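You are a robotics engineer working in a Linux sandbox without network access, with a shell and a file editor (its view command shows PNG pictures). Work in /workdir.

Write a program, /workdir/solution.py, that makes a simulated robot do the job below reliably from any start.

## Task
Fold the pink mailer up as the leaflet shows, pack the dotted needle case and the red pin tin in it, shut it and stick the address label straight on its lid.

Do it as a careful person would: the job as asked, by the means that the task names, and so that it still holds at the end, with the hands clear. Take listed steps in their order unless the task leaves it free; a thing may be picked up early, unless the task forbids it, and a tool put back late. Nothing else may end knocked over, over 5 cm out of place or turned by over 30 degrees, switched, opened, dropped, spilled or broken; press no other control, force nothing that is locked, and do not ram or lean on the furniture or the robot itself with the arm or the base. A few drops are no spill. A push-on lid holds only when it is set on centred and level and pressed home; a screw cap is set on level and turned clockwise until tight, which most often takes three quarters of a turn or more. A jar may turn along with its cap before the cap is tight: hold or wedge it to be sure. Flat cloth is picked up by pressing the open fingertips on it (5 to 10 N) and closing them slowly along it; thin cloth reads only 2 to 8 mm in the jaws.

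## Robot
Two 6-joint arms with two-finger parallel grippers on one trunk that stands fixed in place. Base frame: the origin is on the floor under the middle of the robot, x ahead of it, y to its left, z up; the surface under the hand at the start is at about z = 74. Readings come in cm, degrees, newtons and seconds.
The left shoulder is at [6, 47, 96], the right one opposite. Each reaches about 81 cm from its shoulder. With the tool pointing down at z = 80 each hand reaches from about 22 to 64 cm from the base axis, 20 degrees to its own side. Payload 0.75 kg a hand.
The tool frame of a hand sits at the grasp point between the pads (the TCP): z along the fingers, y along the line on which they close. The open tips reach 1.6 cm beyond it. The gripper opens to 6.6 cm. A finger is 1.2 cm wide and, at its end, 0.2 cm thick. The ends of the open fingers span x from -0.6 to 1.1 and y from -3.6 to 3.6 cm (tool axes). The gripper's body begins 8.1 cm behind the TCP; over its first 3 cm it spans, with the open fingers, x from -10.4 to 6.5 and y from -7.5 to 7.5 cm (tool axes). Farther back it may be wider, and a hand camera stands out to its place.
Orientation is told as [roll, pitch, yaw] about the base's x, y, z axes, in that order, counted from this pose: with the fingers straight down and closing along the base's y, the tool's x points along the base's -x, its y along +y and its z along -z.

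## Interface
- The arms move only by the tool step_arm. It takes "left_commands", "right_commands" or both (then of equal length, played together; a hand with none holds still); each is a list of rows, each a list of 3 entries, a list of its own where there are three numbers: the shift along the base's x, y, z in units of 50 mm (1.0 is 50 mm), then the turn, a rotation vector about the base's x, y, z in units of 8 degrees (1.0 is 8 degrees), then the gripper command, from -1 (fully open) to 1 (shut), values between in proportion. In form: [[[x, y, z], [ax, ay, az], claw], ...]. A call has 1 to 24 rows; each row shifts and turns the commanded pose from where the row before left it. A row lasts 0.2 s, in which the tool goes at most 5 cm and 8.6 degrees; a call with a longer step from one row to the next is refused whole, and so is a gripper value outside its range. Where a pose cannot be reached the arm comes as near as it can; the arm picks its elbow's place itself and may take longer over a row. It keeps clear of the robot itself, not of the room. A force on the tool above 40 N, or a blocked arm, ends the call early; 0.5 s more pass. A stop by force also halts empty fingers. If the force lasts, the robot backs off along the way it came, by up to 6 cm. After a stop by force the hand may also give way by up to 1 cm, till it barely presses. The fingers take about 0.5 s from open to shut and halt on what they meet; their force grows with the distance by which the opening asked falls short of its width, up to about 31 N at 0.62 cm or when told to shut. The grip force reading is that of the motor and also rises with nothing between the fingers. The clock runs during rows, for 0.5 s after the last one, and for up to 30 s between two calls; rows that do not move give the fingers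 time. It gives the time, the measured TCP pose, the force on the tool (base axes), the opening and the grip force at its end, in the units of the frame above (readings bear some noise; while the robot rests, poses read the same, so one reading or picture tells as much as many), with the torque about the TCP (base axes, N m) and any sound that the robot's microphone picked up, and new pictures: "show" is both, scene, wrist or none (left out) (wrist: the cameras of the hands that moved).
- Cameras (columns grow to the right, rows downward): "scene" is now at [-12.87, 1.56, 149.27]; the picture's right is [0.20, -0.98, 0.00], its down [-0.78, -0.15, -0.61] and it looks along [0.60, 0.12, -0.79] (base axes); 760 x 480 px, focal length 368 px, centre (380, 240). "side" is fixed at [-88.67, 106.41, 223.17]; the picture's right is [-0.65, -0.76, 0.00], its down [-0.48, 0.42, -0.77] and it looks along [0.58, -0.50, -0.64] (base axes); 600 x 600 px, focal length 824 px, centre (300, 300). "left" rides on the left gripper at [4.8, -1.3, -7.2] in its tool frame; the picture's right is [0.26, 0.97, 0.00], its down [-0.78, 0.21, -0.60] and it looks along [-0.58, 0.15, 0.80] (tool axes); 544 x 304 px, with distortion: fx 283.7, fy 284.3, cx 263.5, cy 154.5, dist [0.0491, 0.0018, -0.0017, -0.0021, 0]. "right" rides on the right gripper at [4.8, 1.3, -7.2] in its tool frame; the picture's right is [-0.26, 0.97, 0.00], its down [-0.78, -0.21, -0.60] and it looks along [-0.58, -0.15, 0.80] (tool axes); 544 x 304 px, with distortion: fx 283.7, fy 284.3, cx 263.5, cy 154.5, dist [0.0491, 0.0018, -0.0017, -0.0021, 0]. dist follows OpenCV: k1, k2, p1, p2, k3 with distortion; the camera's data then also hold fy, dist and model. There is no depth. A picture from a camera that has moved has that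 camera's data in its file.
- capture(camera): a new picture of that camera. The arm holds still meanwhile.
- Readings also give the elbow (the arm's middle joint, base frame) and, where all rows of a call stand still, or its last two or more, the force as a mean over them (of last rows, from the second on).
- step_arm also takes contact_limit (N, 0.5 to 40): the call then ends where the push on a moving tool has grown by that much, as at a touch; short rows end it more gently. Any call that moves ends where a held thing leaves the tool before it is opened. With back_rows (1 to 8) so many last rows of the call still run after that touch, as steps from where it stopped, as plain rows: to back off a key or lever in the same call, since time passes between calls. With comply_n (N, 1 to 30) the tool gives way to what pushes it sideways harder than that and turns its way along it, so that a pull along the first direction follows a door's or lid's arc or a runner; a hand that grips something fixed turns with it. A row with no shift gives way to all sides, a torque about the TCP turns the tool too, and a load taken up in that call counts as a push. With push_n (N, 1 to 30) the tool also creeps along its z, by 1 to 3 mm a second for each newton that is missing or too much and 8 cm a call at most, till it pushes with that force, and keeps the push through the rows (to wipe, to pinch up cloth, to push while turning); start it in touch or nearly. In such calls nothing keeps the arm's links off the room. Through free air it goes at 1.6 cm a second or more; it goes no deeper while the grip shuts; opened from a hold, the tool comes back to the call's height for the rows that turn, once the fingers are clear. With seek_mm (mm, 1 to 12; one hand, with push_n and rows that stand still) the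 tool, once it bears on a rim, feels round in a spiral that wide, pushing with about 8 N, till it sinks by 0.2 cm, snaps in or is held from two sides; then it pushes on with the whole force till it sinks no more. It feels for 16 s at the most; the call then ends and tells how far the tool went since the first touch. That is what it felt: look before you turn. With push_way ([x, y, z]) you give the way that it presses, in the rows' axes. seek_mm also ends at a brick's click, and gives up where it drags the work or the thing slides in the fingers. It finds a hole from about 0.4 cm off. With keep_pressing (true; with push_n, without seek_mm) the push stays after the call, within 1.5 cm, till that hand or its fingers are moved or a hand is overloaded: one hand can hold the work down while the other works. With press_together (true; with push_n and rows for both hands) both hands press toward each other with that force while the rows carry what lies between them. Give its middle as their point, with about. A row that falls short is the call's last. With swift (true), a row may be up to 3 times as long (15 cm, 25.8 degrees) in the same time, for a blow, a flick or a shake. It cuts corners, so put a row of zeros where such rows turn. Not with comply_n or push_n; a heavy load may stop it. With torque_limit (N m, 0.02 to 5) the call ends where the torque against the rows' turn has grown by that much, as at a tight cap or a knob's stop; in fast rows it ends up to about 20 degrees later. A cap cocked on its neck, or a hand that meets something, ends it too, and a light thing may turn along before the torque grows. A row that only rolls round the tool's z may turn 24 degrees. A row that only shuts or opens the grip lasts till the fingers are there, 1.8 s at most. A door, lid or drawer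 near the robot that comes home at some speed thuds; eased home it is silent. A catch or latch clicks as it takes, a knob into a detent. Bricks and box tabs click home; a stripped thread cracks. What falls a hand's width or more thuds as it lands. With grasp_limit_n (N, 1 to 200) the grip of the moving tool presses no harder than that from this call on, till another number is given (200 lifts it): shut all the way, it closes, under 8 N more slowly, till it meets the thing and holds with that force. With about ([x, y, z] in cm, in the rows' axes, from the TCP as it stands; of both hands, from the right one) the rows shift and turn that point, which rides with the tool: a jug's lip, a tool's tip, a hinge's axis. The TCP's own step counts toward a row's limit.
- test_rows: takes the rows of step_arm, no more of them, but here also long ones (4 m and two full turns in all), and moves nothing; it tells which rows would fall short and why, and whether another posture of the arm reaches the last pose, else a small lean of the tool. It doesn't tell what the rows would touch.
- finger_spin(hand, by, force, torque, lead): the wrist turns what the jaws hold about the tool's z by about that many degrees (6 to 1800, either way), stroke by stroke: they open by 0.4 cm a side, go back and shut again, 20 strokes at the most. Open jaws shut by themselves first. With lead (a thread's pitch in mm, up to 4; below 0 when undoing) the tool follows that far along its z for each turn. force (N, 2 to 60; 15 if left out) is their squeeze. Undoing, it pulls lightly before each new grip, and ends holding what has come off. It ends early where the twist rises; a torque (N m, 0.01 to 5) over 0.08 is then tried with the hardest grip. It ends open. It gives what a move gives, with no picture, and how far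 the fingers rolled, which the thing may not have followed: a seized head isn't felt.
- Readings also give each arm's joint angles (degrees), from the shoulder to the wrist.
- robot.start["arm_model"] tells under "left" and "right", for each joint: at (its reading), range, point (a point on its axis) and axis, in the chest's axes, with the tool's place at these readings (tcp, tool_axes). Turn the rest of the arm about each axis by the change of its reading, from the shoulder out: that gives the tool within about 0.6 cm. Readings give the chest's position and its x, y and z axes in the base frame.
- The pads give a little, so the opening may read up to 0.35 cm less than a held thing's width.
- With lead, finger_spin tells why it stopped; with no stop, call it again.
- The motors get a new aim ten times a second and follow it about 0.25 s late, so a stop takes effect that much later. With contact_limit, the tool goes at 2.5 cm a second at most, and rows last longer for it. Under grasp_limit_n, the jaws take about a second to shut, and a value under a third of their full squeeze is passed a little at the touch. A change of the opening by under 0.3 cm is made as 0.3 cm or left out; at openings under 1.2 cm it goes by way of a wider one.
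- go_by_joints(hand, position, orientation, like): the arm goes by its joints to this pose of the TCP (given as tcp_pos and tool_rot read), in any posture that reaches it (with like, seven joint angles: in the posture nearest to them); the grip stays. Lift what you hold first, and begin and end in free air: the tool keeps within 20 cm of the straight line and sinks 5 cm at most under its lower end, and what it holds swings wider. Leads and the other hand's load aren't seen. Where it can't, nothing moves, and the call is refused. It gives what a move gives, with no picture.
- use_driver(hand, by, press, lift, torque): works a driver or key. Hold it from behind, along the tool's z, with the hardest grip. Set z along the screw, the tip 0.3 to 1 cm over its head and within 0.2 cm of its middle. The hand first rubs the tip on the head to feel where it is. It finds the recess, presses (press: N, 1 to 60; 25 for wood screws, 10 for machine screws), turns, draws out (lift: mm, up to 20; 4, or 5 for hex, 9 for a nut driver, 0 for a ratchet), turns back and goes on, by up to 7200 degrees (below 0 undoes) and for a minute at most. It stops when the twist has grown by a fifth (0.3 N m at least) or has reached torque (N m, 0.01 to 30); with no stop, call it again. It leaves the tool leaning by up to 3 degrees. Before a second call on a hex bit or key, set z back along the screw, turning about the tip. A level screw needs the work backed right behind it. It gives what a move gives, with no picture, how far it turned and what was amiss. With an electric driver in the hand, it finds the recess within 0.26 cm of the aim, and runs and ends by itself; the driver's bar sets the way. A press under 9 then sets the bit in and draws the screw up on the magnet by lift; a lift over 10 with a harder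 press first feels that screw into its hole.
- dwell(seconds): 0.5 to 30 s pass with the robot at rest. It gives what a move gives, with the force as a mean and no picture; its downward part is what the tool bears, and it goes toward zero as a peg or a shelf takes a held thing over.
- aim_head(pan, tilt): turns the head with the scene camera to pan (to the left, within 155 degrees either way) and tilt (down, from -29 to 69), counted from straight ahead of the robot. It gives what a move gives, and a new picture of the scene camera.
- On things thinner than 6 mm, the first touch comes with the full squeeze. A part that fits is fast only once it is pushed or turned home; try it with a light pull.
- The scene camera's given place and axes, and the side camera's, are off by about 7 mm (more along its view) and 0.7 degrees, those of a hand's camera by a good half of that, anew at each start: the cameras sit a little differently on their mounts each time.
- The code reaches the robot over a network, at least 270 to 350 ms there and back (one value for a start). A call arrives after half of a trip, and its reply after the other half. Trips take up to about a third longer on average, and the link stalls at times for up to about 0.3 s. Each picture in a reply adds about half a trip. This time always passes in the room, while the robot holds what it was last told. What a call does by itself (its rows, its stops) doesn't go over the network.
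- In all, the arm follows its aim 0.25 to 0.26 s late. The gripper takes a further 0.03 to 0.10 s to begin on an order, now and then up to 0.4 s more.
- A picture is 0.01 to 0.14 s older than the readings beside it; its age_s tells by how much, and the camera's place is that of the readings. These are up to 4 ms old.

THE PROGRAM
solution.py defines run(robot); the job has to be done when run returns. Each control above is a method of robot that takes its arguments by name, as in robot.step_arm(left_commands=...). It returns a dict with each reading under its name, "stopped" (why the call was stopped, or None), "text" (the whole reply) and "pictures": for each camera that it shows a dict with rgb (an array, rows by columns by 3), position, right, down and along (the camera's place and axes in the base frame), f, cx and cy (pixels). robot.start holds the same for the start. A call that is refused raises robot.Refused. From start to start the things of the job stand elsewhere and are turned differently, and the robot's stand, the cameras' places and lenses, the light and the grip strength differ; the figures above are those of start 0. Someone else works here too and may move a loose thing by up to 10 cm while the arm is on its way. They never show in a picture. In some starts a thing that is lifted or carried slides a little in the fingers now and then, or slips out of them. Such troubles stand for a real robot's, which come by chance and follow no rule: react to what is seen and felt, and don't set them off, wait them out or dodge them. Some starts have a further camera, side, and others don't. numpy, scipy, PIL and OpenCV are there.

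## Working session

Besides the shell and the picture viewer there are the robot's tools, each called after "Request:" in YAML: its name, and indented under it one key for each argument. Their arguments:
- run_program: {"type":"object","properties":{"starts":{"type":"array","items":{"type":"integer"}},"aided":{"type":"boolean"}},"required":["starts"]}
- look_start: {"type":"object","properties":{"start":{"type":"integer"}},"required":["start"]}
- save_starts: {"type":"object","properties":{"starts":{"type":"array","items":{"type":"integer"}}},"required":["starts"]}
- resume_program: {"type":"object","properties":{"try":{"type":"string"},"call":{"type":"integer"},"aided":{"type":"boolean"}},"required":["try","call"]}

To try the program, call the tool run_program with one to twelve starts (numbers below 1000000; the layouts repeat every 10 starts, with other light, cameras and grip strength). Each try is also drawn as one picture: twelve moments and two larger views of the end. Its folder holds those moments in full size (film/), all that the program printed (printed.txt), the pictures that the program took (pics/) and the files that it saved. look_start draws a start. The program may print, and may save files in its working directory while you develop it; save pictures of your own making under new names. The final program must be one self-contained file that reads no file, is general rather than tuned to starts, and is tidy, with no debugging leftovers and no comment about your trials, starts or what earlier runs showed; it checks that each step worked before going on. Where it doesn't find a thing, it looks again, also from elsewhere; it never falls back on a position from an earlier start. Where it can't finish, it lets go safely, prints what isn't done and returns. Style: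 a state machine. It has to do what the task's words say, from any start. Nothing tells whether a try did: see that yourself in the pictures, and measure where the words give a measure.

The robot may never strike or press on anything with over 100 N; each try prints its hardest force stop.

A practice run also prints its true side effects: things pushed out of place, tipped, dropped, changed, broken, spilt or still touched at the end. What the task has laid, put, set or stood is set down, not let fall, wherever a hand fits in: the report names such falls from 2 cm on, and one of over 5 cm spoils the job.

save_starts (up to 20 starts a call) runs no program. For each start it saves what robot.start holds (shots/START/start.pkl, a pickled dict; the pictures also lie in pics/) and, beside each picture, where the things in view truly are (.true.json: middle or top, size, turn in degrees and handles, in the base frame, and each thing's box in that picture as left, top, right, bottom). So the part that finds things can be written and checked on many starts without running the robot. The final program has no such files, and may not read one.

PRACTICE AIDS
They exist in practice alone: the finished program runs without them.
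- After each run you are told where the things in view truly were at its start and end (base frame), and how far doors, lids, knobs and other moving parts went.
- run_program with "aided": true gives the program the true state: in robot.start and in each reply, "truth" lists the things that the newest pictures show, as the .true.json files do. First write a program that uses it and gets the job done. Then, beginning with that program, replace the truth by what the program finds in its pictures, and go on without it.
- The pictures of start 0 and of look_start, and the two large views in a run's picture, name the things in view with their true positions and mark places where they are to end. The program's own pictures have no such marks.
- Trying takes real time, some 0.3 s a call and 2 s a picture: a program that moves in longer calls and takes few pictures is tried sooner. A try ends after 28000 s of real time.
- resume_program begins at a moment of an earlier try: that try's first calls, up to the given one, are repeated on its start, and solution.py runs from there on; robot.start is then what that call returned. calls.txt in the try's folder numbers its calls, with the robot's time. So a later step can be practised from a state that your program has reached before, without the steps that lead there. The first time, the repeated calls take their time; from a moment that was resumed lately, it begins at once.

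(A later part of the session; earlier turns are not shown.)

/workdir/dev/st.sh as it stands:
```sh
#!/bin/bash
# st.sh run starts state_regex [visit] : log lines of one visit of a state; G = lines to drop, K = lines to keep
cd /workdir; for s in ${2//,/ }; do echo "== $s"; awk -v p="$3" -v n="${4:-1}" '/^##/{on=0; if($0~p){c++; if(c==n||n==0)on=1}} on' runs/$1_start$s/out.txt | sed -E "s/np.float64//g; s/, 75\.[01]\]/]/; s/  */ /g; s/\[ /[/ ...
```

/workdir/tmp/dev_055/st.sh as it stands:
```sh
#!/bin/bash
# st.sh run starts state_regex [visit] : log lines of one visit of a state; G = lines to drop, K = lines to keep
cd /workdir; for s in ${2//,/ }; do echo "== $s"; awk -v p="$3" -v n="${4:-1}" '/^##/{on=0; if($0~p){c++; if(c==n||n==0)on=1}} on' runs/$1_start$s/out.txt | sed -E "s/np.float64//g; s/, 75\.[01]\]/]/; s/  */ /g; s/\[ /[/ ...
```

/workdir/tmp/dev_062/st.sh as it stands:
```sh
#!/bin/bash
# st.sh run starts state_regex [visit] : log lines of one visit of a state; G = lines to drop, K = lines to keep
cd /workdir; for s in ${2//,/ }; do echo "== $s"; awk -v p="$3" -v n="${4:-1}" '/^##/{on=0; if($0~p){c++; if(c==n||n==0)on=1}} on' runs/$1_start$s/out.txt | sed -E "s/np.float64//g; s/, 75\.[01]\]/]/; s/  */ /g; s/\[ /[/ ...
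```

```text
truly, parts that move: pink mailer left inner wall turns from 90 (shut) to 0 (open) degrees: -0 at the start, -0 to 110.5 on the way, 91.4 at the end; pink mailer right wall top turns from 90 (shut) to 0 (open) degrees: -0 at the start, -0 to 98.5 on the way, 92.6 at the end; pink mailer left wall top turns from 90 (shut) to 0 (open) degrees: -0 at the start, -2.4 to 94.3 on the way, 87.9 at the end; pink mailer right outer wall turns from 90 (shut) to 0 (open) degrees: 0 at the start, -0.2 to 91 on the way, 89.5 at the end; pink mailer right inner wall turns from 90 (shut) to 0 (open) degrees: -0 at the start, -0 to 109 on the way, 86.6 at the end; pink mailer left outer wall turns from 90 (shut) to 0 (open) degrees: 0 at the start, -0.3 to 92.8 on the way, 89.5 at the end; pink mailer left back ear turns from 90 (shut) to 0 (open) degrees: 0 at the start, -15.2 to 148.2 on the way, 89.4 at the end; pink mailer right front ear turns from 90 (shut) to 0 (open) degrees: -0 at the start, -33.7 to 142 on the way, 89.4 at the end

start 33: the program ran to its end; ended at 1337 s after 432 calls; force stops 2, the hardest at 47 N; side effects: none; picture: runs/062_start33/film.png
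truly, at the start (base frame, cm): pink mailer middle [31.0, 3.3, 75.0], turned -63.0 degrees; dotted needle case middle [49.7, 36.8, 75.7], turned 57.0 degrees; pink mailer inside top [31.4, 3.5, 75.2], turned -63.0 degrees; red pin tin middle [36.6, 40.0, 75.3], turned -24.0 degrees; address label middle [36.9, -27.0, 82.4], turned -90.0 degrees; pink mailer right outer wall middle [36.0, -6.6, 75.0], turned to 0.0 degrees (shut 90.0, open 0.0); pink mailer right wall top middle [37.4, -9.4, 75.0], turned to -0.0 degrees (shut 90.0, open 0.0); pink mailer right back ear middle [42.5, -2.4, 75.0], turned to 0.0 degrees (shut 90.0, open 0.0); pink mailer right front ear middle [28.7, -9.3, 75.0], turned to -0.0 degrees (shut 90.0, open 0.0); black project board middle [36.1, 2.0, 74.4], turned -90.0 degrees; pink mailer right inner wall middle [38.7, -12.1, 75.0], turned to -0.0 degrees (shut 90.0, open 0.0); pink mailer back wall middle [38.1, 6.8, 75.0], turned to -0.0 degrees (shut 90.0, open 0.0); pink mailer front wall middle [24.0, -0.3, 75.0], turned to 0.0 degrees (shut 90.0, open 0.0); pink mailer right lid wing middle [49.2, 2.1, 75.0], turned to 0.0 degrees (shut 90.0, open 0.0); pink mailer lid middle [45.0, 10.3, 75.0], turned to -0.0 degrees (shut 90.0, open 0.0); label feeder middle [41.4, -26.9, 78.6], turned -90.0 degrees
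truly, at the end (base frame, cm): pink mailer middle [42.0, -11.6, 75.0], turned -52.0 degrees; dotted needle case middle [39.7, -8.3, 76.0], turned 37.0 degrees; pink mailer inside top [42.3, -11.3, 75.2], turned -52.0 degrees; red pin tin middle [44.5, -14.3, 76.0], turned -21.0 degrees; address label middle [37.4, -27.3, 82.4], turned -92.0 degrees; label feeder middle [41.9, -27.5, 78.6], turned -92.0 degrees; pink mailer tuck flap middle [37.9, -14.7, 85.9], turned to 52.7 degrees (shut 90.0, open 0.0); pink mailer right lid wing middle [46.3, -17.4, 82.0], turned to 89.4 degrees (shut 90.0, open 0.0); pink mailer right front ear middle [44.6, -19.7, 77.6], turned to 89.4 degrees (shut 90.0, open 0.0); pink mailer front wall middle [37.9, -14.7, 77.8], turned to 90.5 degrees (shut 90.0, open 0.0); pink mailer right wall top middle [46.9, -17.9, 80.5], turned to 91.8 degrees (shut 90.0, open 0.0); pink mailer lid middle [42.8, -10.9, 83.6], turned to 52.4 degrees (shut 90.0, open 0.0); pink mailer right outer wall middle [47.1, -18.2, 77.8], turned to 89.5 degrees (shut 90.0, open 0.0); pink mailer right inner wall middle [46.6, -17.6, 77.9], turned to 87.4 degrees (shut 90.0, open 0.0); pink mailer left lid wing middle [37.5, -6.0, 82.0], turned to 90.8 degrees (shut 90.0, open 0.0); pink mailer right back ear middle [49.1, -16.1, 77.6], turned to 89.4 degrees (shut 90.0, open 0.0)
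truly, parts that move: pink mailer right outer wall turns from 90 (shut) to 0 (open) degrees: 0 at the start, -0.2 to 90.6 on the way, 89.5 at the end; pink mailer right wall top turns from 90 (shut) to 0 (open) degrees: -0 at the start, -0 to 98.7 on the way, 91.8 at the end; pink mailer right back ear turns from 90 (shut) to 0 (open) degrees: 0 at the start, -15.7 to 147.1 on the way, 89.4 at the end; pink mailer right front ear turns from 90 (shut) to 0 (open) degrees: -0 at the start, -45.2 to 145 on the way, 89.4 at the end; pink mailer right inner wall turns from 90 (shut) to 0 (open) degrees: -0 at the start, -0 to 108.4 on the way, 87.4 at the end; pink mailer back wall turns from 90 (shut) to 0 (open) degrees: -0 at the start, -0.2 to 142.2 on the way, 90.3 at the end; pink mailer front wall turns from 90 (shut) to 0 (open) degrees: 0 at the start, 0 to 151.2 on the way, 90.5 at the end; pink mailer right lid wing turns from 90 (shut) to 0 (open) degrees: 0 at the start, -2 to 162.7 on the way, 89.4 at the end

start 34: the program ran to its end; ended at 1107 s after 361 calls; force stops 0; side effects: none; picture: runs/062_start34/film.png
truly, at the start (base frame, cm): pink mailer middle [33.8, -4.3, 75.0], turned -57.0 degrees; dotted needle case middle [50.6, 22.1, 75.7], turned 36.0 degrees; pink mailer inside top [34.1, -4.1, 75.2], turned -57.0 degrees; red pin tin middle [29.9, 30.0, 75.7], turned 141.0 degrees; address label middle [36.9, -32.4, 82.4], turned -93.0 degrees; pink mailer right front ear middle [32.9, -17.1, 75.0], turned to -0.0 degrees (shut 90.0, open 0.0); pink mailer right outer wall middle [39.8, -13.6, 75.0], turned to 0.0 degrees (shut 90.0, open 0.0); pink mailer front wall middle [27.2, -8.6, 75.0], turned to 0.0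 degrees (shut 90.0, open 0.0); pink mailer right wall top middle [41.5, -16.2, 75.0], turned to -0.0 degrees (shut 90.0, open 0.0); pink mailer right inner wall middle [43.2, -18.7, 75.0], turned to -0.0 degrees (shut 90.0, open 0.0); black project board middle [37.9, -3.4, 74.4], turned -93.0 degrees; pink mailer right back ear middle [45.9, -8.6, 75.0], turned to 0.0 degrees (shut 90.0, open 0.0); label feeder middle [41.4, -32.6, 78.6], turned -93.0 degrees; pink mailer back wall middle [40.4, 0.0, 75.0], turned to -0.0 degrees (shut 90.0, open 0.0); pink mailer left front ear middle [21.7, 0.1, 75.0], turned to -0.0 degrees (shut 90.0, open 0.0); pink mailer left inner wall middle [24.4, 10.1, 75.0], turned to -0.0 degrees (shut 90.0, open 0.0)
truly, at the end (base frame, cm): pink mailer middle [37.1, -0.3, 75.0], turned -87.0 degrees; dotted needle case middle [37.4, 3.5, 76.0], turned -179.0 degrees; pink mailer inside top [37.5, -0.3, 75.2], turned -87.0 degrees; red pin tin middle [37.6, -3.1, 76.0], turned 81.0 degrees; address label middle [37.5, -2.5, 80.5], turned -87.0 degrees; label feeder middle [41.5, -32.6, 78.6], turned -93.0 degrees; pink mailer right wall top middle [37.5, -8.4, 80.5], turned to 92.8 degrees (shut 90.0, open 0.0); pink mailer left wall top middle [36.7, 7.7, 80.5], turned to 91.8 degrees (shut 90.0, open 0.0); pink mailer right front ear middle [34.5, -8.5, 77.7], turned to 89.4 degrees (shut 90.0, open 0.0); pink mailer right outer wall middle [37.5, -8.7, 77.8], turned to 89.5 degrees (shut 90.0, open 0.0); pink mailer left front ear middle [33.8, 7.5, 77.7], turned to 89.4 degrees (shut 90.0, open 0.0); pink mailer left outer wall middle [36.7, 8.0, 77.8], turned to 89.5 degrees (shut 90.0, open 0.0); pink mailer right inner wall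 middle [37.5, -8.0, 77.8], turned to 86.5 degrees (shut 90.0, open 0.0); pink mailer right lid wing middle [37.5, -7.6, 78.3], turned to 89.5 degrees (shut 90.0, open 0.0); pink mailer left inner wall middle [36.8, 7.3, 77.9], turned to 87.5 degrees (shut 90.0, open 0.0); pink mailer left lid wing middle [36.8, 6.8, 78.3], turned to 90.0 degrees (shut 90.0, open 0.0)
truly, parts that move: pink mailer right front ear turns from 90 (shut) to 0 (open) degrees: -0 at the start, -59.6 to 143.5 on the way, 89.4 at the end; pink mailer right outer wall turns from 90 (shut) to 0 (open) degrees: 0 at the start, -0.2 to 90.5 on the way, 89.5 at the end; pink mailer front wall turns from 90 (shut) to 0 (open) degrees: 0 at the start, 0 to 155.3 on the way, 89.1 at the end; pink mailer right wall top turns from 90 (shut) to 0 (open) degrees: -0 at the start, -0 to 94.6 on the way, 92.8 at the end; pink mailer right inner wall turns from 90 (shut) to 0 (open) degrees: -0 at the start, -0 to 108.8 on the way, 86.5 at the end; pink mailer right back ear turns from 90 (shut) to 0 (open) degrees: 0 at the start, -15.4 to 148.9 on the way, 89.5 at the end; pink mailer back wall turns from 90 (shut) to 0 (open) degrees: -0 at the start, -0.2 to 142 on the way, 91.4 at the end; pink mailer left front ear turns from 90 (shut) to 0 (open) degrees: -0 at the start, -59.6 to 143.2 on the way, 89.4 at the end

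start 35: the program ran to its end; ended at 377 s after 125 calls; force stops 0; side effects: none; picture: runs/062_start35/film.png
truly, at the start (base frame, cm): pink mailer middle [39.4, -9.0, 75.0], turned -90.0 degrees; dotted needle case middle [58.7, 27.3, 75.7], turned 93.0 degrees; pink mailer inside top [39.8, -9.0, 75.2], turned -90.0 degrees; red pin tin middle [42.6, 28.8, 75.3], turned 34.0 degrees; address label middle [47.1, -37.9, 82.4], turned -90.0 degrees; pink mailer front wall middle [31.6, -9.0, 75.0], turned to 0.0 degrees (shut 90.0, open 0.0); pink mailer right front ear middle [31.7, -19.2, 75.0], turned to -0.0 degrees (shut 90.0, open 0.0); pink mailer left front ear middle [31.6, 1.2, 75.0], turned to -0.0 degrees (shut 90.0, open 0.0); pink mailer left inner wall middle [39.3, 8.2, 75.0], turned to -0.0 degrees (shut 90.0, open 0.0); pink mailer left wall top middle [39.4, 5.2, 75.0], turned to -0.0 degrees (shut 90.0, open 0.0); pink mailer right outer wall middle [39.5, -20.1, 75.0], turned to -0.0 degrees (shut 90.0, open 0.0); pink mailer left outer wall middle [39.4, 2.1, 75.0], turned to -0.0 degrees (shut 90.0, open 0.0); pink mailer right wall top middle [39.5, -23.2, 75.0], turned to -0.0 degrees (shut 90.0, open 0.0); pink mailer right inner wall middle [39.5, -26.2, 75.0], turned to -0.0 degrees (shut 90.0, open 0.0); pink mailer back wall middle [47.3, -8.9, 75.0], turned to -0.0 degrees (shut 90.0, open 0.0); black project board middle [46.4, -8.9, 74.4], turned -90.0 degrees
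truly, at the end (base frame, cm): pink mailer middle [37.6, -2.2, 75.0], turned -88.0 degrees; dotted needle case middle [58.8, 27.5, 75.6], turned 92.0 degrees; pink mailer inside top [38.0, -2.2, 75.2], turned -88.0 degrees; red pin tin middle [42.7, 29.0, 75.3], turned 34.0 degrees; address label middle [47.1, -37.9, 82.4], turned -90.0 degrees; pink mailer right inner wall middle [38.1, -19.4, 75.2], turned to 0.3 degrees (shut 90.0, open 0.0); label feeder middle [51.7, -37.9, 78.6], turned -90.0 degrees; pink mailer left inner wall middle [37.1, 14.0, 78.5], turned to 16.6 degrees (shut 90.0, open 0.0); pink mailer right wall top middle [38.0, -16.4, 75.1], turned to 0.5 degrees (shut 90.0, open 0.0); pink mailer right front ear middle [30.1, -12.7, 75.1], turned to 1.2 degrees (shut 90.0, open 0.0); pink mailer right outer wall middle [37.9, -13.3, 75.1], turned to 0.9 degrees (shut 90.0, open 0.0); pink mailer left wall top middle [37.2, 11.8, 76.5], turned to 11.9 degrees (shut 90.0, open 0.0); pink mailer left front ear middle [29.5, 7.8, 75.1], turned to 0.0 degrees (shut 90.0, open 0.0); pink mailer left outer wall middle [37.2, 8.8, 75.7], turned to 13.8 degrees (shut 90.0, open 0.0); pink mailer right back ear middle [45.6, -12.2, 75.1], turned to 1.3 degrees (shut 90.0, open 0.0); pink mailer left back ear middle [45.0, 8.2, 75.1], turned to 0.1 degrees (shut 90.0, open 0.0)
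truly, parts that move: pink mailer front wall turns from 90 (shut) to 0 (open) degrees: 0 at the start, 0 to 0.3 on the way, 0.3 at the end; pink mailer right front ear turns from 90 (shut) to 0 (open) degrees: -0 at the start, -0 to 1.3 on the way, 1.2 at the end; pink mailer left front ear turns from 90 (shut) to 0 (open) degrees: -0 at the start, -0 to 0.1 on the way, 0 at the end; pink mailer left inner wall turns from 90 (shut) to 0 (open) degrees: -0 at the start, -0 to 33.5 on the way, 16.6 at the end; pink mailer left wall top turns from 90 (shut) to 0 (open) degrees: -0 at the start, -0.6 to 25.3 on the way, 11.9 at the end; pink mailer right outer wall turns from 90 (shut) to 0 (open) degrees: -0 at the start, -0 to 1.2 on the way, 0.9 at the end; pink mailer left outer wall turns from 90 (shut) to 0 (open) degrees: -0 at the start, -0.3 to 30 on the way, 13.8 at the end; pink mailer right wall top turns from 90 (shut) to 0 (open) degrees: -0 at the start, -0 to 0.6 on the way, 0.5 at the end

start 36: the program ran to its end; ended at 1088 s after 355 calls; force stops 1, the hardest at 43 N; side effects: none; picture: runs/062_start36/film.png
truly, at the start (base frame, cm): pink mailer middle [29.6, -3.6, 75.0], turned -91.0 degrees; dotted needle case middle [46.8, 23.9, 75.7], turned -99.0 degrees; pink mailer inside top [30.0, -3.6, 75.2], turned -91.0 degrees; red pin tin middle [29.1, 20.6, 75.7], turned -108.0 degrees; address label middle [36.5, -32.7, 82.4], turned -91.0 degrees; label feeder middle [41.0, -32.8, 78.6], turned -91.0 degrees; pink mailer right back ear middle [37.1, -14.0, 75.0], turned to 0.0 degrees (shut 90.0, open 0.0); pink mailer left wall top middle [30.0, 10.6, 75.0], turned to -0.0 degrees (shut 90.0, open 0.0);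 pink mailer right wall top middle [29.3, -17.7, 75.0], turned to -0.0 degrees (shut 90.0, open 0.0); pink mailer left inner wall middle [30.0, 13.6, 75.0], turned to -0.0 degrees (shut 90.0, open 0.0); pink mailer right inner wall middle [29.2, -20.7, 75.0], turned to -0.0 degrees (shut 90.0, open 0.0); pink mailer left outer wall middle [29.9, 7.5, 75.0], turned to 0.0 degrees (shut 90.0, open 0.0); pink mailer right outer wall middle [29.4, -14.7, 75.0], turned to 0.0 degrees (shut 90.0, open 0.0); pink mailer left back ear middle [37.6, 6.5, 75.0], turned to 0.0 degrees (shut 90.0, open 0.0); pink mailer right lid wing middle [45.1, -13.1, 75.0], turned to 0.0 degrees (shut 90.0, open 0.0); pink mailer left front ear middle [22.1, 6.8, 75.0], turned to -0.0 degrees (shut 90.0, open 0.0)
truly, at the end (base frame, cm): pink mailer middle [35.2, -1.6, 75.0], turned -88.0 degrees; dotted needle case middle [35.4, 2.1, 76.0], turned -176.0 degrees; pink mailer inside top [35.6, -1.6, 75.2], turned -88.0 degrees; red pin tin middle [35.5, -4.4, 76.0], turned -163.0 degrees; address label middle [35.4, -4.1, 80.5], turned -87.0 degrees; label feeder middle [41.1, -32.9, 78.6], turned -91.0 degrees; pink mailer right wall top middle [35.5, -9.7, 80.5], turned to 92.8 degrees (shut 90.0, open 0.0); pink mailer right front ear middle [32.5, -9.8, 77.7], turned to 89.4 degrees (shut 90.0, open 0.0); pink mailer right outer wall middle [35.5, -10.0, 77.8], turned to 89.5 degrees (shut 90.0, open 0.0); pink mailer right inner wall middle [35.5, -9.3, 77.8], turned to 86.5 degrees (shut 90.0, open 0.0); pink mailer right lid wing middle [35.5, -8.8, 78.3], turned to 90.9 degrees (shut 90.0, open 0.0); pink mailer right back ear middle [38.3, -9.5, 77.6], turned to 89.5 degrees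 (shut 90.0, open 0.0); pink mailer left wall top middle [34.9, 6.4, 80.5], turned to 90.8 degrees (shut 90.0, open 0.0); pink mailer left front ear middle [31.9, 6.3, 77.7], turned to 89.4 degrees (shut 90.0, open 0.0); pink mailer left outer wall middle [34.8, 6.7, 77.8], turned to 89.5 degrees (shut 90.0, open 0.0); pink mailer left inner wall middle [34.9, 6.0, 77.9], turned to 88.4 degrees (shut 90.0, open 0.0)
truly, parts that move: pink mailer right back ear turns from 90 (shut) to 0 (open) degrees: 0 at the start, -16.3 to 146.8 on the way, 89.5 at the end; pink mailer left wall top turns from 90 (shut) to 0 (open) degrees: -0 at the start, -1.3 to 94.4 on the way, 90.8 at the end; pink mailer right wall top turns from 90 (shut) to 0 (open) degrees: -0 at the start, -0 to 94.3 on the way, 92.8 at the end; pink mailer left inner wall turns from 90 (shut) to 0 (open) degrees: -0 at the start, -0.4 to 111.7 on the way, 88.4 at the end; pink mailer right inner wall turns from 90 (shut) to 0 (open) degrees: -0 at the start, -0 to 108.6 on the way, 86.5 at the end; pink mailer left outer wall turns from 90 (shut) to 0 (open) degrees: 0 at the start, -0.2 to 92.2 on the way, 89.5 at the end; pink mailer right outer wall turns from 90 (shut) to 0 (open) degrees: 0 at the start, -0.3 to 90.6 on the way, 89.5 at the end; pink mailer left back ear turns from 90 (shut) to 0 (open) degrees: 0 at the start, -17.7 to 147.9 on the way, 89.4 at the end

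start 37: the program ran to its end; ended at 1077 s after 347 calls; force stops 1, the hardest at 44 N; side effects: none; picture: runs/062_start37/film.png
truly, at the start (base frame, cm): pink mailer middle [34.7, 1.0, 75.0], turned -95.0 degrees; dotted needle case middle [54.7, 28.8, 75.7], turned 35.0 degrees; pink mailer inside top [35.1, 1.0, 75.2], turned -95.0 degrees; red pin tin middle [31.1, 30.2, 75.7], turned 161.0 degrees; address label middle [40.8, -32.6, 82.4], turned -91.0 degrees; pink mailer left inner wall middle [36.2, 18.2, 75.0], turned to -0.0 degrees (shut 90.0, open 0.0); pink mailer left wall top middle [35.9, 15.2, 75.0], turned to -0.0 degrees (shut 90.0, open 0.0); pink mailer left back ear middle [43.3, 10.6, 75.0], turned to 0.0 degrees (shut 90.0, open 0.0); pink mailer right outer wall middle [33.8, -10.0, 75.0], turned to 0.0 degrees (shut 90.0, open 0.0); pink mailer left outer wall middle [35.7, 12.1, 75.0], turned to 0.0 degrees (shut 90.0, open 0.0); pink mailer right wall top middle [33.5, -13.1, 75.0], turned to -0.0 degrees (shut 90.0, open 0.0); pink mailer right back ear middle [41.6, -9.8, 75.0], turned to 0.0 degrees (shut 90.0, open 0.0); pink mailer right front ear middle [26.1, -8.5, 75.0], turned to -0.0 degrees (shut 90.0, open 0.0); black project board middle [40.9, -3.6, 74.4], turned -91.0 degrees; pink mailer right inner wall middle [33.3, -16.1, 75.0], turned to -0.0 degrees (shut 90.0, open 0.0); pink mailer left lid wing middle [51.1, 8.9, 75.0], turned to 0.0 degrees (shut 90.0, open 0.0)
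truly, at the end (base frame, cm): pink mailer middle [36.0, 0.5, 75.0], turned -103.0 degrees; dotted needle case middle [37.2, 4.4, 76.0], turned -6.0 degrees; pink mailer inside top [36.4, 0.4, 75.2], turned -103.0 degrees; red pin tin middle [35.8, -2.1, 76.0], turned 88.0 degrees; address label middle [35.5, -1.7, 80.5], turned -102.0 degrees; label feeder middle [45.4, -32.7, 78.6], turned -91.0 degrees; pink mailer right wall top middle [34.3, -7.3, 80.5], turned to 91.6 degrees (shut 90.0, open 0.0); pink mailer left wall top middle [37.8, 8.3, 80.5], turned to 92.1 degrees (shut 90.0, open 0.0); pink mailer left front ear middle [35.0, 9.0, 77.7], turned to 89.4 degrees (shut 90.0, open 0.0); pink mailer right outer wall middle [34.2, -7.6, 77.8], turned to 89.5 degrees (shut 90.0, open 0.0); pink mailer right front ear middle [31.4, -6.6, 77.7], turned to 89.4 degrees (shut 90.0, open 0.0); pink mailer right back ear middle [37.0, -7.9, 77.6], turned to 89.4 degrees (shut 90.0, open 0.0); pink mailer right inner wall middle [34.3, -6.9, 77.9], turned to 87.7 degrees (shut 90.0, open 0.0); pink mailer left outer wall middle [37.9, 8.7, 77.8], turned to 89.5 degrees (shut 90.0, open 0.0); pink mailer right lid wing middle [34.5, -6.5, 78.3], turned to 90.5 degrees (shut 90.0, open 0.0); pink mailer left inner wall middle [37.7, 8.0, 77.9], turned to 87.1 degrees (shut 90.0, open 0.0)
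truly, parts that move: pink mailer left inner wall turns from 90 (shut) to 0 (open) degrees: -0 at the start, -0 to 111.2 on the way, 87.1 at the end; pink mailer left wall top turns from 90 (shut) to 0 (open) degrees: -0 at the start, -1 to 94.6 on the way, 92.1 at the end; pink mailer left back ear turns from 90 (shut) to 0 (open) degrees: 0 at the start, -18.2 to 147.8 on the way, 89.4 at the end; pink mailer right outer wall turns from 90 (shut) to 0 (open) degrees: 0 at the start, -0.2 to 90.6 on the way, 89.5 at the end; pink mailer left outer wall turns from 90 (shut) to 0 (open) degrees: 0 at the start, -0.2 to 90.6 on the way, 89.5 at the end; pink mailer right wall top turns from 90 (shut) to 0 (open) degrees: -0 at the start, -0 to 94.2 on the way, 91.6 at the end; pink mailer right back ear turns from 90 (shut) to 0 (open) degrees: 0 at the start, -16.4 to 148.6 on the way, 89.4 at the end; pink mailer right front ear turns from 90 (shut) to 0 (open) degrees: -0 at the start, -31.5 to 145.3 on the way, 89.4 at the end

start 38: the program ran to its end; ended at 1293 s after 429 calls; force stops 0; side effects: none; picture: runs/062_start38/film.png
truly, at the start (base frame, cm): pink mailer middle [44.4, -12.6, 75.0], turned 10.0 degrees; dotted needle case middle [50.4, 23.7, 75.7], turned -48.0 degrees; pink mailer inside top [44.4, -12.2, 75.2], turned 10.0 degrees; red pin tin middle [28.3, 17.2, 75.7], turned 116.0 degrees; address label middle [41.8, -37.1, 82.4], turned -90.0 degrees; label feeder middle [46.4, -37.1, 78.6], turned -90.0 degrees; pink mailer left front ear middle [35.7, -22.0, 75.0], turned to -0.0 degrees (shut 90.0, open 0.0); pink mailer front wall middle [45.8, -20.3, 75.0], turned to 0.0 degrees (shut 90.0, open 0.0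); pink mailer left outer wall middle [33.5, -14.5, 75.0], turned to 0.0 degrees (shut 90.0, open 0.0); pink mailer left wall top middle [30.5, -15.0, 75.0], turned to -0.0 degrees (shut 90.0, open 0.0); pink mailer left inner wall middle [27.5, -15.5, 75.0], turned to -0.0 degrees (shut 90.0, open 0.0); pink mailer right front ear middle [55.8, -18.5, 75.0], turned to -0.0 degrees (shut 90.0, open 0.0); pink mailer tuck flap middle [40.5, 10.1, 75.0], turned to -0.0 degrees (shut 90.0, open 0.0); black project board middle [41.3, -8.1, 74.4], turned -90.0 degrees; pink mailer left lid wing middle [32.7, 1.3, 75.0], turned to 0.0 degrees (shut 90.0, open 0.0); pink mailer lid middle [41.7, 2.8, 75.0], turned to -0.0 degrees (shut 90.0, open 0.0)
truly, at the end (base frame, cm): pink mailer middle [36.3, -2.0, 75.0], turned -89.0 degrees; dotted needle case middle [36.5, 1.6, 76.0], turned -178.0 degrees; pink mailer inside top [36.7, -2.0, 75.2], turned -89.0 degrees; red pin tin middle [36.7, -5.0, 76.0], turned 38.0 degrees; address label middle [36.5, -4.4, 80.5], turned -87.0 degrees; label feeder middle [46.5, -37.1, 78.6], turned -90.0 degrees; pink mailer right wall top middle [36.5, -10.0, 80.5], turned to 92.4 degrees (shut 90.0, open 0.0); pink mailer right front ear middle [33.5, -10.0, 77.7], turned to 89.4 degrees (shut 90.0, open 0.0); pink mailer right outer wall middle [36.5, -10.3, 77.8], turned to 89.5 degrees (shut 90.0, open 0.0); pink mailer right inner wall middle [36.4, -9.6, 77.9], turned to 86.9 degrees (shut 90.0, open 0.0); pink mailer right lid wing middle [36.5, -9.1, 78.3], turned to 92.9 degrees (shut 90.0, open 0.0); pink mailer right back ear middle [39.3, -9.9, 77.6], turned to 89.4 degrees (shut 90.0, open 0.0); pink mailer left wall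 top middle [36.1, 6.1, 80.6], turned to 89.2 degrees (shut 90.0, open 0.0); pink mailer left front ear middle [33.1, 6.0, 77.7], turned to 89.4 degrees (shut 90.0, open 0.0); pink mailer left outer wall middle [36.0, 6.4, 77.8], turned to 89.5 degrees (shut 90.0, open 0.0); pink mailer left inner wall middle [36.1, 5.7, 77.9], turned to 90.1 degrees (shut 90.0, open 0.0)
truly, parts that move: pink mailer left front ear turns from 90 (shut) to 0 (open) degrees: -0 at the start, -49.3 to 143.8 on the way, 89.4 at the end; pink mailer front wall turns from 90 (shut) to 0 (open) degrees: 0 at the start, 0 to 152.4 on the way, 89.1 at the end; pink mailer left outer wall turns from 90 (shut) to 0 (open) degrees: 0 at the start, -0.2 to 92.4 on the way, 89.5 at the end; pink mailer left wall top turns from 90 (shut) to 0 (open) degrees: -0 at the start, -1.3 to 94.4 on the way, 89.2 at the end; pink mailer left inner wall turns from 90 (shut) to 0 (open) degrees: -0 at the start, -0 to 108.6 on the way, 90.1 at the end; pink mailer right front ear turns from 90 (shut) to 0 (open) degrees: -0 at the start, -49.3 to 143.5 on the way, 89.4 at the end; pink mailer tuck flap turns from 90 (shut) to 0 (open) degrees: -0 at the start, -11.6 to 118.5 on the way, 88.4 at the end; pink mailer left lid wing turns from 90 (shut) to 0 (open) degrees: 0 at the start, -3.3 to 165.3 on the way, 92.5 at the end

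start 39: the program ran to its end; ended at 355 s after 109 calls; force stops 0; side effects: none; picture: runs/062_start39/film.png
truly, at the start (base frame, cm): pink mailer middle [40.2, 1.3, 75.0], turned -92.0 degrees; dotted needle case middle [63.4, 25.4, 75.7], turned -116.0 degrees; pink mailer inside top [40.6, 1.3, 75.2], turned -92.0 degrees; red pin tin middle [31.4, 24.9, 75.7], turned -109.0 degrees; address label middle [46.9, -27.9, 82.4], turned -92.0 degrees; pink mailer right front ear middle [32.2, -8.7, 75.0], turned to -0.0 degrees (shut 90.0, open 0.0); pink mailer right outer wall middle [39.9, -9.8, 75.0], turned to 0.0 degrees (shut 90.0, open 0.0); pink mailer right wall top middle [39.8, -12.9, 75.0], turned to -0.0 degrees (shut 90.0, open 0.0); pink mailer right inner wall middle [39.7, -15.9, 75.0], turned to -0.0 degrees (shut 90.0, open 0.0); pink mailer front wall middle [32.3, 1.5, 75.0], turned to 0.0 degrees (shut 90.0, open 0.0); pink mailer right back ear middle [47.7, -9.2, 75.0], turned to 0.0 degrees (shut 90.0, open 0.0); pink mailer left front ear middle [32.7, 11.7, 75.0], turned to -0.0 degrees (shut 90.0, open 0.0); pink mailer back wall middle [48.1, 1.0, 75.0], turned to -0.0 degrees (shut 90.0, open 0.0); pink mailer left wall top middle [40.6, 15.4, 75.0], turned to -0.0 degrees (shut 90.0, open 0.0); black project board middle [47.2, 1.1, 74.4], turned -92.0 degrees; pink mailer left outer wall middle [40.5, 12.4, 75.0], turned to 0.0 degrees (shut 90.0, open 0.0)
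truly, at the end (base frame, cm): pink mailer middle [42.4, 3.7, 76.1], turned -109.0 degrees; dotted needle case middle [63.5, 25.4, 75.7], turned -116.0 degrees; pink mailer inside top [42.8, 3.5, 76.2], turned -109.0 degrees; red pin tin middle [30.9, 25.4, 75.7], turned -102.0 degrees; address label middle [47.0, -27.9, 82.4], turned -92.0 degrees; pink mailer left front ear middle [40.6, 15.0, 79.8], turned to -17.0 degrees (shut 90.0, open 0.0); label feeder middle [51.5, -28.1, 78.6], turned -92.0 degrees; pink mailer right inner wall middle [37.0, -12.6, 76.8], turned to 16.3 degrees (shut 90.0, open 0.0); pink mailer left inner wall middle [48.0, 19.8, 76.9], turned to 17.9 degrees (shut 90.0, open 0.0); pink mailer left wall top middle [46.9, 17.1, 76.1], turned to 0.2 degrees (shut 90.0, open 0.0); pink mailer right wall top middle [37.8, -9.8, 76.1], turned to -1.0 degrees (shut 90.0, open 0.0); pink mailer left outer wall middle [45.9, 14.2, 76.1], turned to -0.0 degrees (shut 90.0, open 0.0); pink mailer front wall middle [37.9, 5.2, 79.8], turned to 86.2 degrees (shut 90.0, open 0.0); pink mailer right front ear middle [34.1, -4.2, 79.8], turned to -17.0 degrees (shut 90.0, open 0.0); pink mailer right outer wall middle [38.8, -6.8, 76.1], turned to 0.1 degrees (shut 90.0, open 0.0); pink mailer right back ear middle [46.3, -8.5, 75.1], turned to 0.7 degrees (shut 90.0, open 0.0)
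truly, parts that move: pink mailer right front ear turns from 90 (shut) to 0 (open) degrees: -0 at the start, -39.4 to 1 on the way, -17 at the end; pink mailer right outer wall turns from 90 (shut) to 0 (open) degrees: 0 at the start, -0.2 to 0.7 on the way, 0.1 at the end; pink mailer right wall top turns from 90 (shut) to 0 (open) degrees: -0 at the start, -1.6 to 6 on the way, -1 at the end; pink mailer right inner wall turns from 90 (shut) to 0 (open) degrees: -0 at the start, -0 to 41.6 on the way, 16.3 at the end; pink mailer front wall turns from 90 (shut) to 0 (open) degrees: 0 at the start, 0 to 149.8 on the way, 86.2 at the end; pink mailer right back ear turns from 90 (shut) to 0 (open) degrees: 0 at the start, 0 to 1 on the way, 0.7 at the end; pink mailer left front ear turns from 90 (shut) to 0 (open) degrees: -0 at the start, -39.4 to -0 on the way, -17 at the end; pink mailer back wall turns from 90 (shut) to 0 (open) degrees: -0 at the start, -0.3 to 32.3 on the way, 11.4 at the end
```

```bash
cd /workdir; for s in 30 31 32 33 34 35 36 37 38 39; do echo $s $(grep -h "^END\|^EXC" runs/062_start$s/out.txt | sed "s/'//g; s/ the / /g") stops $(grep -c "^STOP" runs/062_start$s/out.txt); done
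```

```text
30 END None {place mailer: 5, lift flaps: 2} 1226 stops 2
31 END None {lift flaps: 2, crease right rim: 2, fold right side: 2} 1171 stops 0
32 END fold tuck {fold right ears: 2, crease right rim: 3, fold right side: 2, fold tuck: 7} 1153 stops 1
33 END fold tuck {lift flaps: 2, crease right rim: 4, fold right side: 4, fold tuck: 7} 1337 stops 2
34 END None {lift flaps: 2, pack pin tin: 2} 1106 stops 1
35 END place mailer {place mailer: 8} 377 stops 0
36 END None {fold right ears: 2} 1088 stops 1
37 END None {fold right ears: 2} 1077 stops 1
38 END None {lift flaps: 2, crease right rim: 4, fold right side: 4, pack pin tin: 2} 1293 stops 0
39 END fold back wall {lift flaps: 2, fold back wall: 4} 355 stops 1
```

```bash
cd /workdir; cat dev/lid.py; X='s/R[BF]E=[0-9]* //g; s/L[BF]E=[0-9]* //g; s/[LR]IW=[0-9]* //g; s/[LR]OW=[0-9]* //g; s/[LR]WT=[0-9]* ?//g' G='guess' dev/st.sh 062 32,33 "square the wings|shut the lid" 0
```

```text
# ----------------------------------------------------------------- the lid

class Closer(Folder):
    def hold_side(self, s):
        """Takes the finished side wall s between the jaws and bears on it."""
        box, arm = self.box, self.hand(s)
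        self.approach({arm: (box.at(7.96 * s, -0.8, 3.3), stance(box, s, 0, 30, 0))}, {arm: jaws(3)}, 6)
        self.grip(arm, SHUT)
        self.go(arm, Way(push=-6 * Z, rows=2), free=False, leading=0)
        self.report("   side held", arm.width, arm.force)
        return 0.7 < arm.width < 1.3

    def bend_wing(self, s, target):
        """Pinches a wing of the upright lid from above and turns it far inwards."""
        box, arm, wing, ways = self.box, self.hand(s), ("wing", s), []
        rest = box.angle[wing]
        for angle in np.linspace(rest, target, 12):
            bent = box.bent({wing: angle})
            R = bent.frames[wing][0]
            ways.append(Way(bent.at(s * (WING_U + 2.9), 16.7, 0, wing),
                            leaning(R @ vec(s * sin(25), cos(25), 0), s * R[:, 0]), rows=2))
            ways[-1].angle = angle
        self.approach({arm: (ways[0].tip, ways[0].R)}, {arm: jaws(3)}, 6)
        self.grip(arm, SHUT)
        self.report("   wing", arm.width)
        if 0.1 < arm.width < 0.7:
            for part in (ways[1:7], ways[7:] + [Way(rows=14)]):
                self.go(arm, *part, free=False, holding=True)
                self.report("   wing", box.local(arm.tip) - box.local(arm.aimed[0]), arm.force, arm.width)
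            self.go(arm, *[way for way in ways[-2::-1] if way.angle > rest_angle(target, True) - 5], free=False)
            self.belief.expect({wing: (rest_angle(target, True), 8)})
        self.let_go(arm)

    def bend_tuck(self, s, target):
        """Pinches the tuck and tips it forwards while the lid leans back."""
        box, arm = self.box, self.hand(s)
        lid, tuck = box.angle["lid"], box.angle["tuck"]

        def pinch(lid, tuck, **more):
            bent = box.bent({"lid": lid, "tuck": tuck})
            R = bent.frames["tuck"][0]
            return Way(bent.at(2.5 * s, 21.9, 0, "tuck"), leaning(R @ vec(s * sin(15), cos(15), 0), s * R[:, 0]), **more)

        first = min(tuck, 60 - lid)
        ways = [pinch(lid * (1 - k) - 40 * k, first + k * (target - first), rows=2) for k in np.linspace(0, 1, 12)]
        self.approach({arm: (pinch(lid, tuck).tip, ways[0].R)}, {arm: jaws(3 + 0.1 * (tuck - first))}, 6 - 0.06 * (tuck - first))
        self.grip(arm, SHUT)
        self.report("   tuck", arm.width)
        if 0.1 < arm.width < 0.7:
            for part in (ways[1:7], ways[7:] + [Way(rows=14)]):
                self.go(arm, *part, free=False, holding=True)
                self.report("   tuck", box.local(arm.tip) - box.local(arm.aimed[0]), arm.force, arm.width)
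            self.go(arm, pinch(-10, rest_angle(target, True), rows=8), free=False)
            self.belief.expect({"tuck": (rest_angle(target, True), 8), "lid": (-12, 8)})
        self.let_go(arm)

    def squeeze_ways(self, s, target):
        """The path on which one finger folds a wing against the lid while the other backs the lid."""
        box, wing, ways = self.box, ("wing", s), []
        rest, R, back = box.angle[wing], stance(box, s, 50, box.angle["lid"], 90), -box.frames["lid"][0][:, 2]
        for angle in np.linspace(rest - 20, target, 12):
            bent = box.bent({wing: angle})
            finger = bent.at(s * (WING_U + 3.1), 16.4, -SKIN - 0.45 * max(sin(angle), 0) ** 2, wing)
            width = (box.at(0, 16.4, -SKIN - np.interp(angle, (90, 115), (0.7, 0)), "lid") - finger) @ back
            push = 0.6 * spring(bent, wing, rest, 0.27, 3.1)
            ways.append(Way(finger + across(R, back) * width / 2, R, jaws(width), push - back * (push @ back), rows=2))
        return ways

    def squeeze_wings(self, target):
        box = self.box
        paths = {self.hand(s): self.squeeze_ways(s, target) for s in (-1, 1)}
        self.approach({arm: (ways[0].tip, ways[0].R) for arm, ways in paths.items()}, {arm: ways[0].grip for arm, ways in paths.items()}, 4)
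        for part in (slice(1, 7), slice(7, 10), slice(10, None)):
            self.move({arm: ways[part] for arm, ways in paths.items()}, free=False)
            self.report("   wings", *[box.local(arm.tip) - box.local(arm.aimed[0]) for arm in paths], self.left.width, self.right.width)
        self.move({arm: [Way(rows=5)] + [Way(way.tip, way.R, way.grip, rows=2) for way in ways[-2:1:-1]] for arm, ways in paths.items()})
        self.leave(*paths, back=5)
        self.belief.expect({("wing", s): (rest_angle(target, True), 10) for s in (-1, 1)})

    def hold_rim(self, s):
        """Where a hand bears on the finished side wall s, clear of the lid."""
        return self.box.at(8.1 * s, -2, 5.8), stance(self.box, s, 33, 8, 180)

    def shut_ways(self, s):
        """The path on which one finger steers the tuck behind the front wall while the other lowers the lid."""
        box, ways = self.box, []
        lid, tuck = box.angle["lid"], box.angle["tuck"]
        for lowered, folded, reach in (
                (lid - 7, tuck - 7, 3.2), (lid, tuck, 3.2), (max(lid, 15), tuck + 3, 3.2), (max(lid, 30), tuck + 8, 3.2),
                (max(lid, 43), tuck + 20, 3.2), (48, 86, 3.2), (50, 102, 3.2), (51, 117, 3.2), (58, 117, 3.2), (65, 116, 2.9), (71, 113, 2.5)):
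            bent = box.bent({"lid": lowered, "tuck": folded})
            front, back = bent.at(2.5 * s, 20.5 + reach, -SKIN - 0.05, "tuck"), bent.at(2.5 * s, 17.9, -SKIN - 0.05, "lid")
            R = stance(box, s, 12, max(lowered + folded / 2 - 90, 8), -90)
            width, push = np.linalg.norm(front - back), spring(bent, "tuck", tuck, 0.3, reach)
            push = push + spring(bent, "lid", lid, 0.55, 7.3) * (folded > 90) - bent.frames["lid"][0][:, 2] * (
                np.linalg.norm(push) * (reach + LID * cos(folded)) / 7.3 * (folded > 90))
            ways.append(Way(front + across(R, box.v) * width / 2, R, jaws(width), 0.7 * push, rows=3))
        for angle, lean in ((73, 15), (75, -3), (82, -8), (90, -8)):
            bent, R = box.bent({"lid": angle, "tuck": 180 - angle}), stance(box, s, 8, lean, -90)
            ways.append(Way(bent.at(2.5 * s, 17.9, -SKIN, "lid") - across(R, box.v) * 2.1, R, jaws(4.2), -2 * Z, rows=3))
        return ways

    def steer(self, arm, ways, extra):
        """Runs ways against a spring with an extra push; gives the extra push that brings the hand to the last of them."""
        self.go(arm, *[Way(way.tip, way.R, way.grip, way.push + extra, way.rows) for way in ways], free=False)
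        for _ in range(2):
            miss = arm.aimed[0] - arm.tip
            self.report("   steer", -miss @ self.box.R, arm.push, arm.force, arm.width)
            if np.linalg.norm(miss) < 0.3:
                break
            self.go(arm, Way(push=arm.push + 0.8 * arm.stiffness() @ miss, rows=3), free=False)
        return arm.push - ways[-1].push

    def shut_lid(self, s):
        """Steers lid and tuck into the box and presses the lid home."""
        box, arm, holder, ways = self.box, self.hand(s), self.hand(-s), self.shut_ways(s)
        self.approach({holder: self.hold_rim(-s), arm: (ways[0].tip, ways[0].R)}, {holder: SHUT, arm: ways[0].grip}, 6)
        self.press(holder, 20)
        extra = np.zeros(3)
        for part in (ways[1:6], ways[6:8], ways[8:9], ways[9:11]):
            extra = self.steer(arm, part, extra)
        for part in (ways[11:13], ways[13:]):
            self.go(arm, *part, free=False)
            self.report("   lid", box.local(arm.tip) - box.local(arm.aimed[0]), arm.force, arm.width)
        self.press(arm, 10)
        self.go(arm, Way(rows=18), free=False)
        self.report("   down", box.local(arm.tip), arm.force)
        self.leave(arm, holder)
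        self.report("   left")
        self.belief.expect({("wing", 1): (90, 1), ("wing", -1): (90, 1)})
== 32
## square the wings n 329 t 987
 wings [0.16 -0.19 -0.08] [0.06 0.05 -0.02] 3.38 3.29 | M[34.9, -1.1]-88 LLW=113 L=-10 RLW=109 TF=51
 wings [0.18 -0.14 -0.16] [-0.11 -0.12 -0.19] 2.3 2.28 | M[34.8, -1.1]-88 LLW=145 L=-11 RLW=143 TF=50
 wings [0.03 -0.04 -0.27] [0.08 -0.08 -0.29] 1.27 1.31 | M[34.3, -1.2, 75.3]-88/3 BW=90 LLW=164 L=-11 RLW=162 TF=50
look 0.98 | M[35.0, -0.8]-87 LLW=90 RLW=89 
 n 338 t 1018 [35.5 -1.45 74.97] -87.8 {front: 89, back: 91, lid: -12, tuck: 58, Ro: 89, Rr: 78, Ri: 101, Rfe: 90, Rbe: 90, Rw: 96, Lo: 89, Lr: 77, Li: 101, Lfe: 90, Lbe: 90, Lw: 97}
## shut the lid n 338 t 1018
 press [0. 0. -16.98] [-0.8 0.7 22.3] | M[35.0, -0.9]-87 FW=90 LLW=90 L=-10 RLW=89 TF=50
 steer [0.23 -0.25 -0.] [1.33 0.05 -1.32] [-0.9 0.6 4.] 4.53 | M[35.0, -0.9]-87 FW=90 LLW=90 L=57 RLW=89 TF=69
 steer [0.05 0.06 -0.07] [3.66 3.62 -3.7] [-3.3 -2.9 2.9] 4.55 | M[35.0, -0.9]-87 FW=90 LLW=90 L=58 RLW=89 TF=76
 steer [-0.03 -0.61 -0.14] [4.72 3.66 -4.75] [-6.7 -2.2 3.7] 3.56 | M[35.2, -0.8]-86 FW=90 LLW=90 L=67 RLW=89 TF=92
 steer [-0.34 -0.39 0.11] [7.41 5.96 -6.05] [-8. -4.6 3.3] 3.56 | M[35.3, -0.8]-86 FW=90 LLW=90 L=66 RLW=89 TF=93
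 steer [-0.34 -0.44 -0.03] [8.49 5.55 -6.56] [-9.5 -1. 7.5] 3.56 | M[35.4, -0.8]-85 FW=91 LLW=90 L=74 RLW=89 TF=86
 steer [-0.32 -0.39 -0.03] [9.08 4.49 -6.] [-6.3 3.7 3.3] 3.54 | M[35.4, -0.8]-85 FW=91 LLW=90 L=74 RLW=89 TF=86
 steer [0.08 0.49 0.3] [10.74 3.46 -5.42] [-7.1 3.6 5.3] 3.13 | M[36.1, -0.5]-81 FW=91 LLW=90 L=79 RLW=89 TF=79
 steer [0.36 0.34 -0.13] [9.36 3.08 -6.51] [-3.4 2.2 2.5] 3.1 | M[36.1, -0.5]-81 FW=91 LLW=90 L=80 RLW=89 TF=77
 lid [0.42 0.21 -0.16] [0.3 -2.8 1.2] 4.23 | M[36.2, -0.5]-80 FW=91 LLW=90 L=79 RLW=89 TF=53
 lid [0.39 0.28 0.51] [0.2 -3.8 16.8] 4.14 | M[36.2, -0.5]-80 FW=91 LLW=90 L=87 TF=34
 press [0. 0. -2.] [0.2 -3.8 16.8] | M[36.2, -0.5]-80 FW=91 LLW=90 L=87 TF=34
 down [2.87 -4.07 6.22] [0. -2. 15.1] | M[36.2, -0.5]-80 FW=91 LLW=90 L=87 TF=33
 left | M[36.2, -0.4]-80 FW=91 LLW=90 L=53 RLW=89 TF=42
look 0.98 | M[36.2, -0.4]-80 LLW=90 RLW=89 
 n 357 t 1060 [36.66 -1.05 74.98] -80.6 {front: 89, back: 92, lid: 53, tuck: 41, Ro: 89, Rr: 78, Ri: 101, Rfe: 90, Rbe: 90, Rw: 90, Lo: 90, Lr: 77, Li: 101, Lfe: 90, Lbe: 90, Lw: 90}
== 33
## square the wings n 377 t 1156
 wings [0.18 -0.08 -0.15] [-0. -0.11 -0.08] 3.31 3.29 | M[35.8, -1.6]-89 LLW=112 L=-8 RLW=112 TF=51
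 wings [0.12 -0.14 -0.2] [0.05 -0.09 -0.24] 2.26 2.15 | M[35.5, -1.6]-89 LLW=144 L=-11 RLW=145 TF=50
 wings [-0. -0.09 -0.27] [0.14 -0.05 -0.21] 1.12 1.3 | M[35.4, -1.7]-88/1 BW=90 LLW=165 L=-11 RLW=163 TF=50
look 0.98 | M[35.7, -1.8]-89 LLW=91 RLW=90 
 n 386 t 1186 [35.65 -1.74 75.] -89.0 {front: 89, back: 91, lid: -11, tuck: 58, Ro: 90, Rr: 78, Ri: 101, Rfe: 90, Rbe: 90, Rw: 96, Lo: 90, Lr: 76, Li: 101, Lfe: 90, Lbe: 90, Lw: 96}
## shut the lid n 386 t 1186
 press [0. 0. -19.75] [0.9 -0.4 21.] | M[35.7, -1.8]-89 FW=90 LLW=91 L=-10 RLW=90 TF=50
 steer [0.33 -0.05 -0.04] [1.33 0.02 -1.31] [-2.5 -1.7 3.5] 4.49 | M[35.7, -1.7]-89/1 FW=90 LLW=91 L=58 RLW=90 TF=71
 steer [-0.01 -0. 0.04] [2.98 3.09 -3.07] [-3. -3.3 2.6] 4.49 | M[35.7, -1.7]-89/1 FW=90 LLW=91 L=58 RLW=90 TF=71
 steer [-0.18 -0.55 -0.12] [4.05 3.11 -4.12] [-3.5 0.6 2.1] 3.49 | M[35.9, -1.6]-88 FW=90 LLW=91 L=66 RLW=90 TF=91
 steer [-0.24 -0.34 0.09] [5.68 3.62 -4.24] [-5.4 -2.3 1.2] 3.49 | M[36.0, -1.6]-87 FW=90 LLW=91 L=66 RLW=90 TF=91
 steer [-0.2 -0.11 -0.02] [6.94 3.8 -5.01] [-6.3 0.5 5.1] 3.48 | M[36.2, -1.5]-85 FW=90 LLW=91 L=74 RLW=90 TF=85
 steer [-0.15 0.17 0.24] [8.13 3.83 -5.04] [-5.1 0.6 5.5] 3.21 | M[36.4, -1.4]-84 FW=91 LLW=91 L=80 RLW=90 TF=76
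 steer [0.14 0.09 -0.05] [7.25 2.81 -5.59] [-3.4 1.4 3.1] 3.19 | M[36.4, -1.4]-84 FW=91 LLW=91 L=81 RLW=90 TF=74
 lid [0.41 0.32 -0.09] [-0.7 -2.8 1.8] 4.21 | M[36.5, -1.4]-84 FW=91 LLW=91 L=78 RLW=90 TF=53
 lid [0.39 0.25 0.59] [-0.7 -5.5 14.3] 4.14 | M[36.4, -1.4]-84 FW=91 LLW=91 L=86 TF=38
 press [0. 0. -2.] [-0.7 -5.5 14.3] | M[36.4, -1.4]-84 FW=91 LLW=91 L=86 TF=38
 down [2.87 -4.09 6.27] [-0.7 -3.5 12.6] | M[36.5, -1.4]-84 FW=91 LLW=91 L=87 TF=36
 left | M[36.4, -1.4]-84 FW=91 LLW=91 L=53 RLW=90 TF=42
look 0.91 | M[36.4, -1.4]-84 LLW=91 RLW=90 
 n 402 t 1226 [36.41 -1.39 75.01] -83.8 {front: 89, back: 92, lid: 52, tuck: 42, Ro: 90, Rr: 78, Ri: 101, Rfe: 90, Rbe: 90, Rw: 90, Lo: 90, Lr: 76, Li: 101, Lfe: 90, Lbe: 90, Lw: 90}
```

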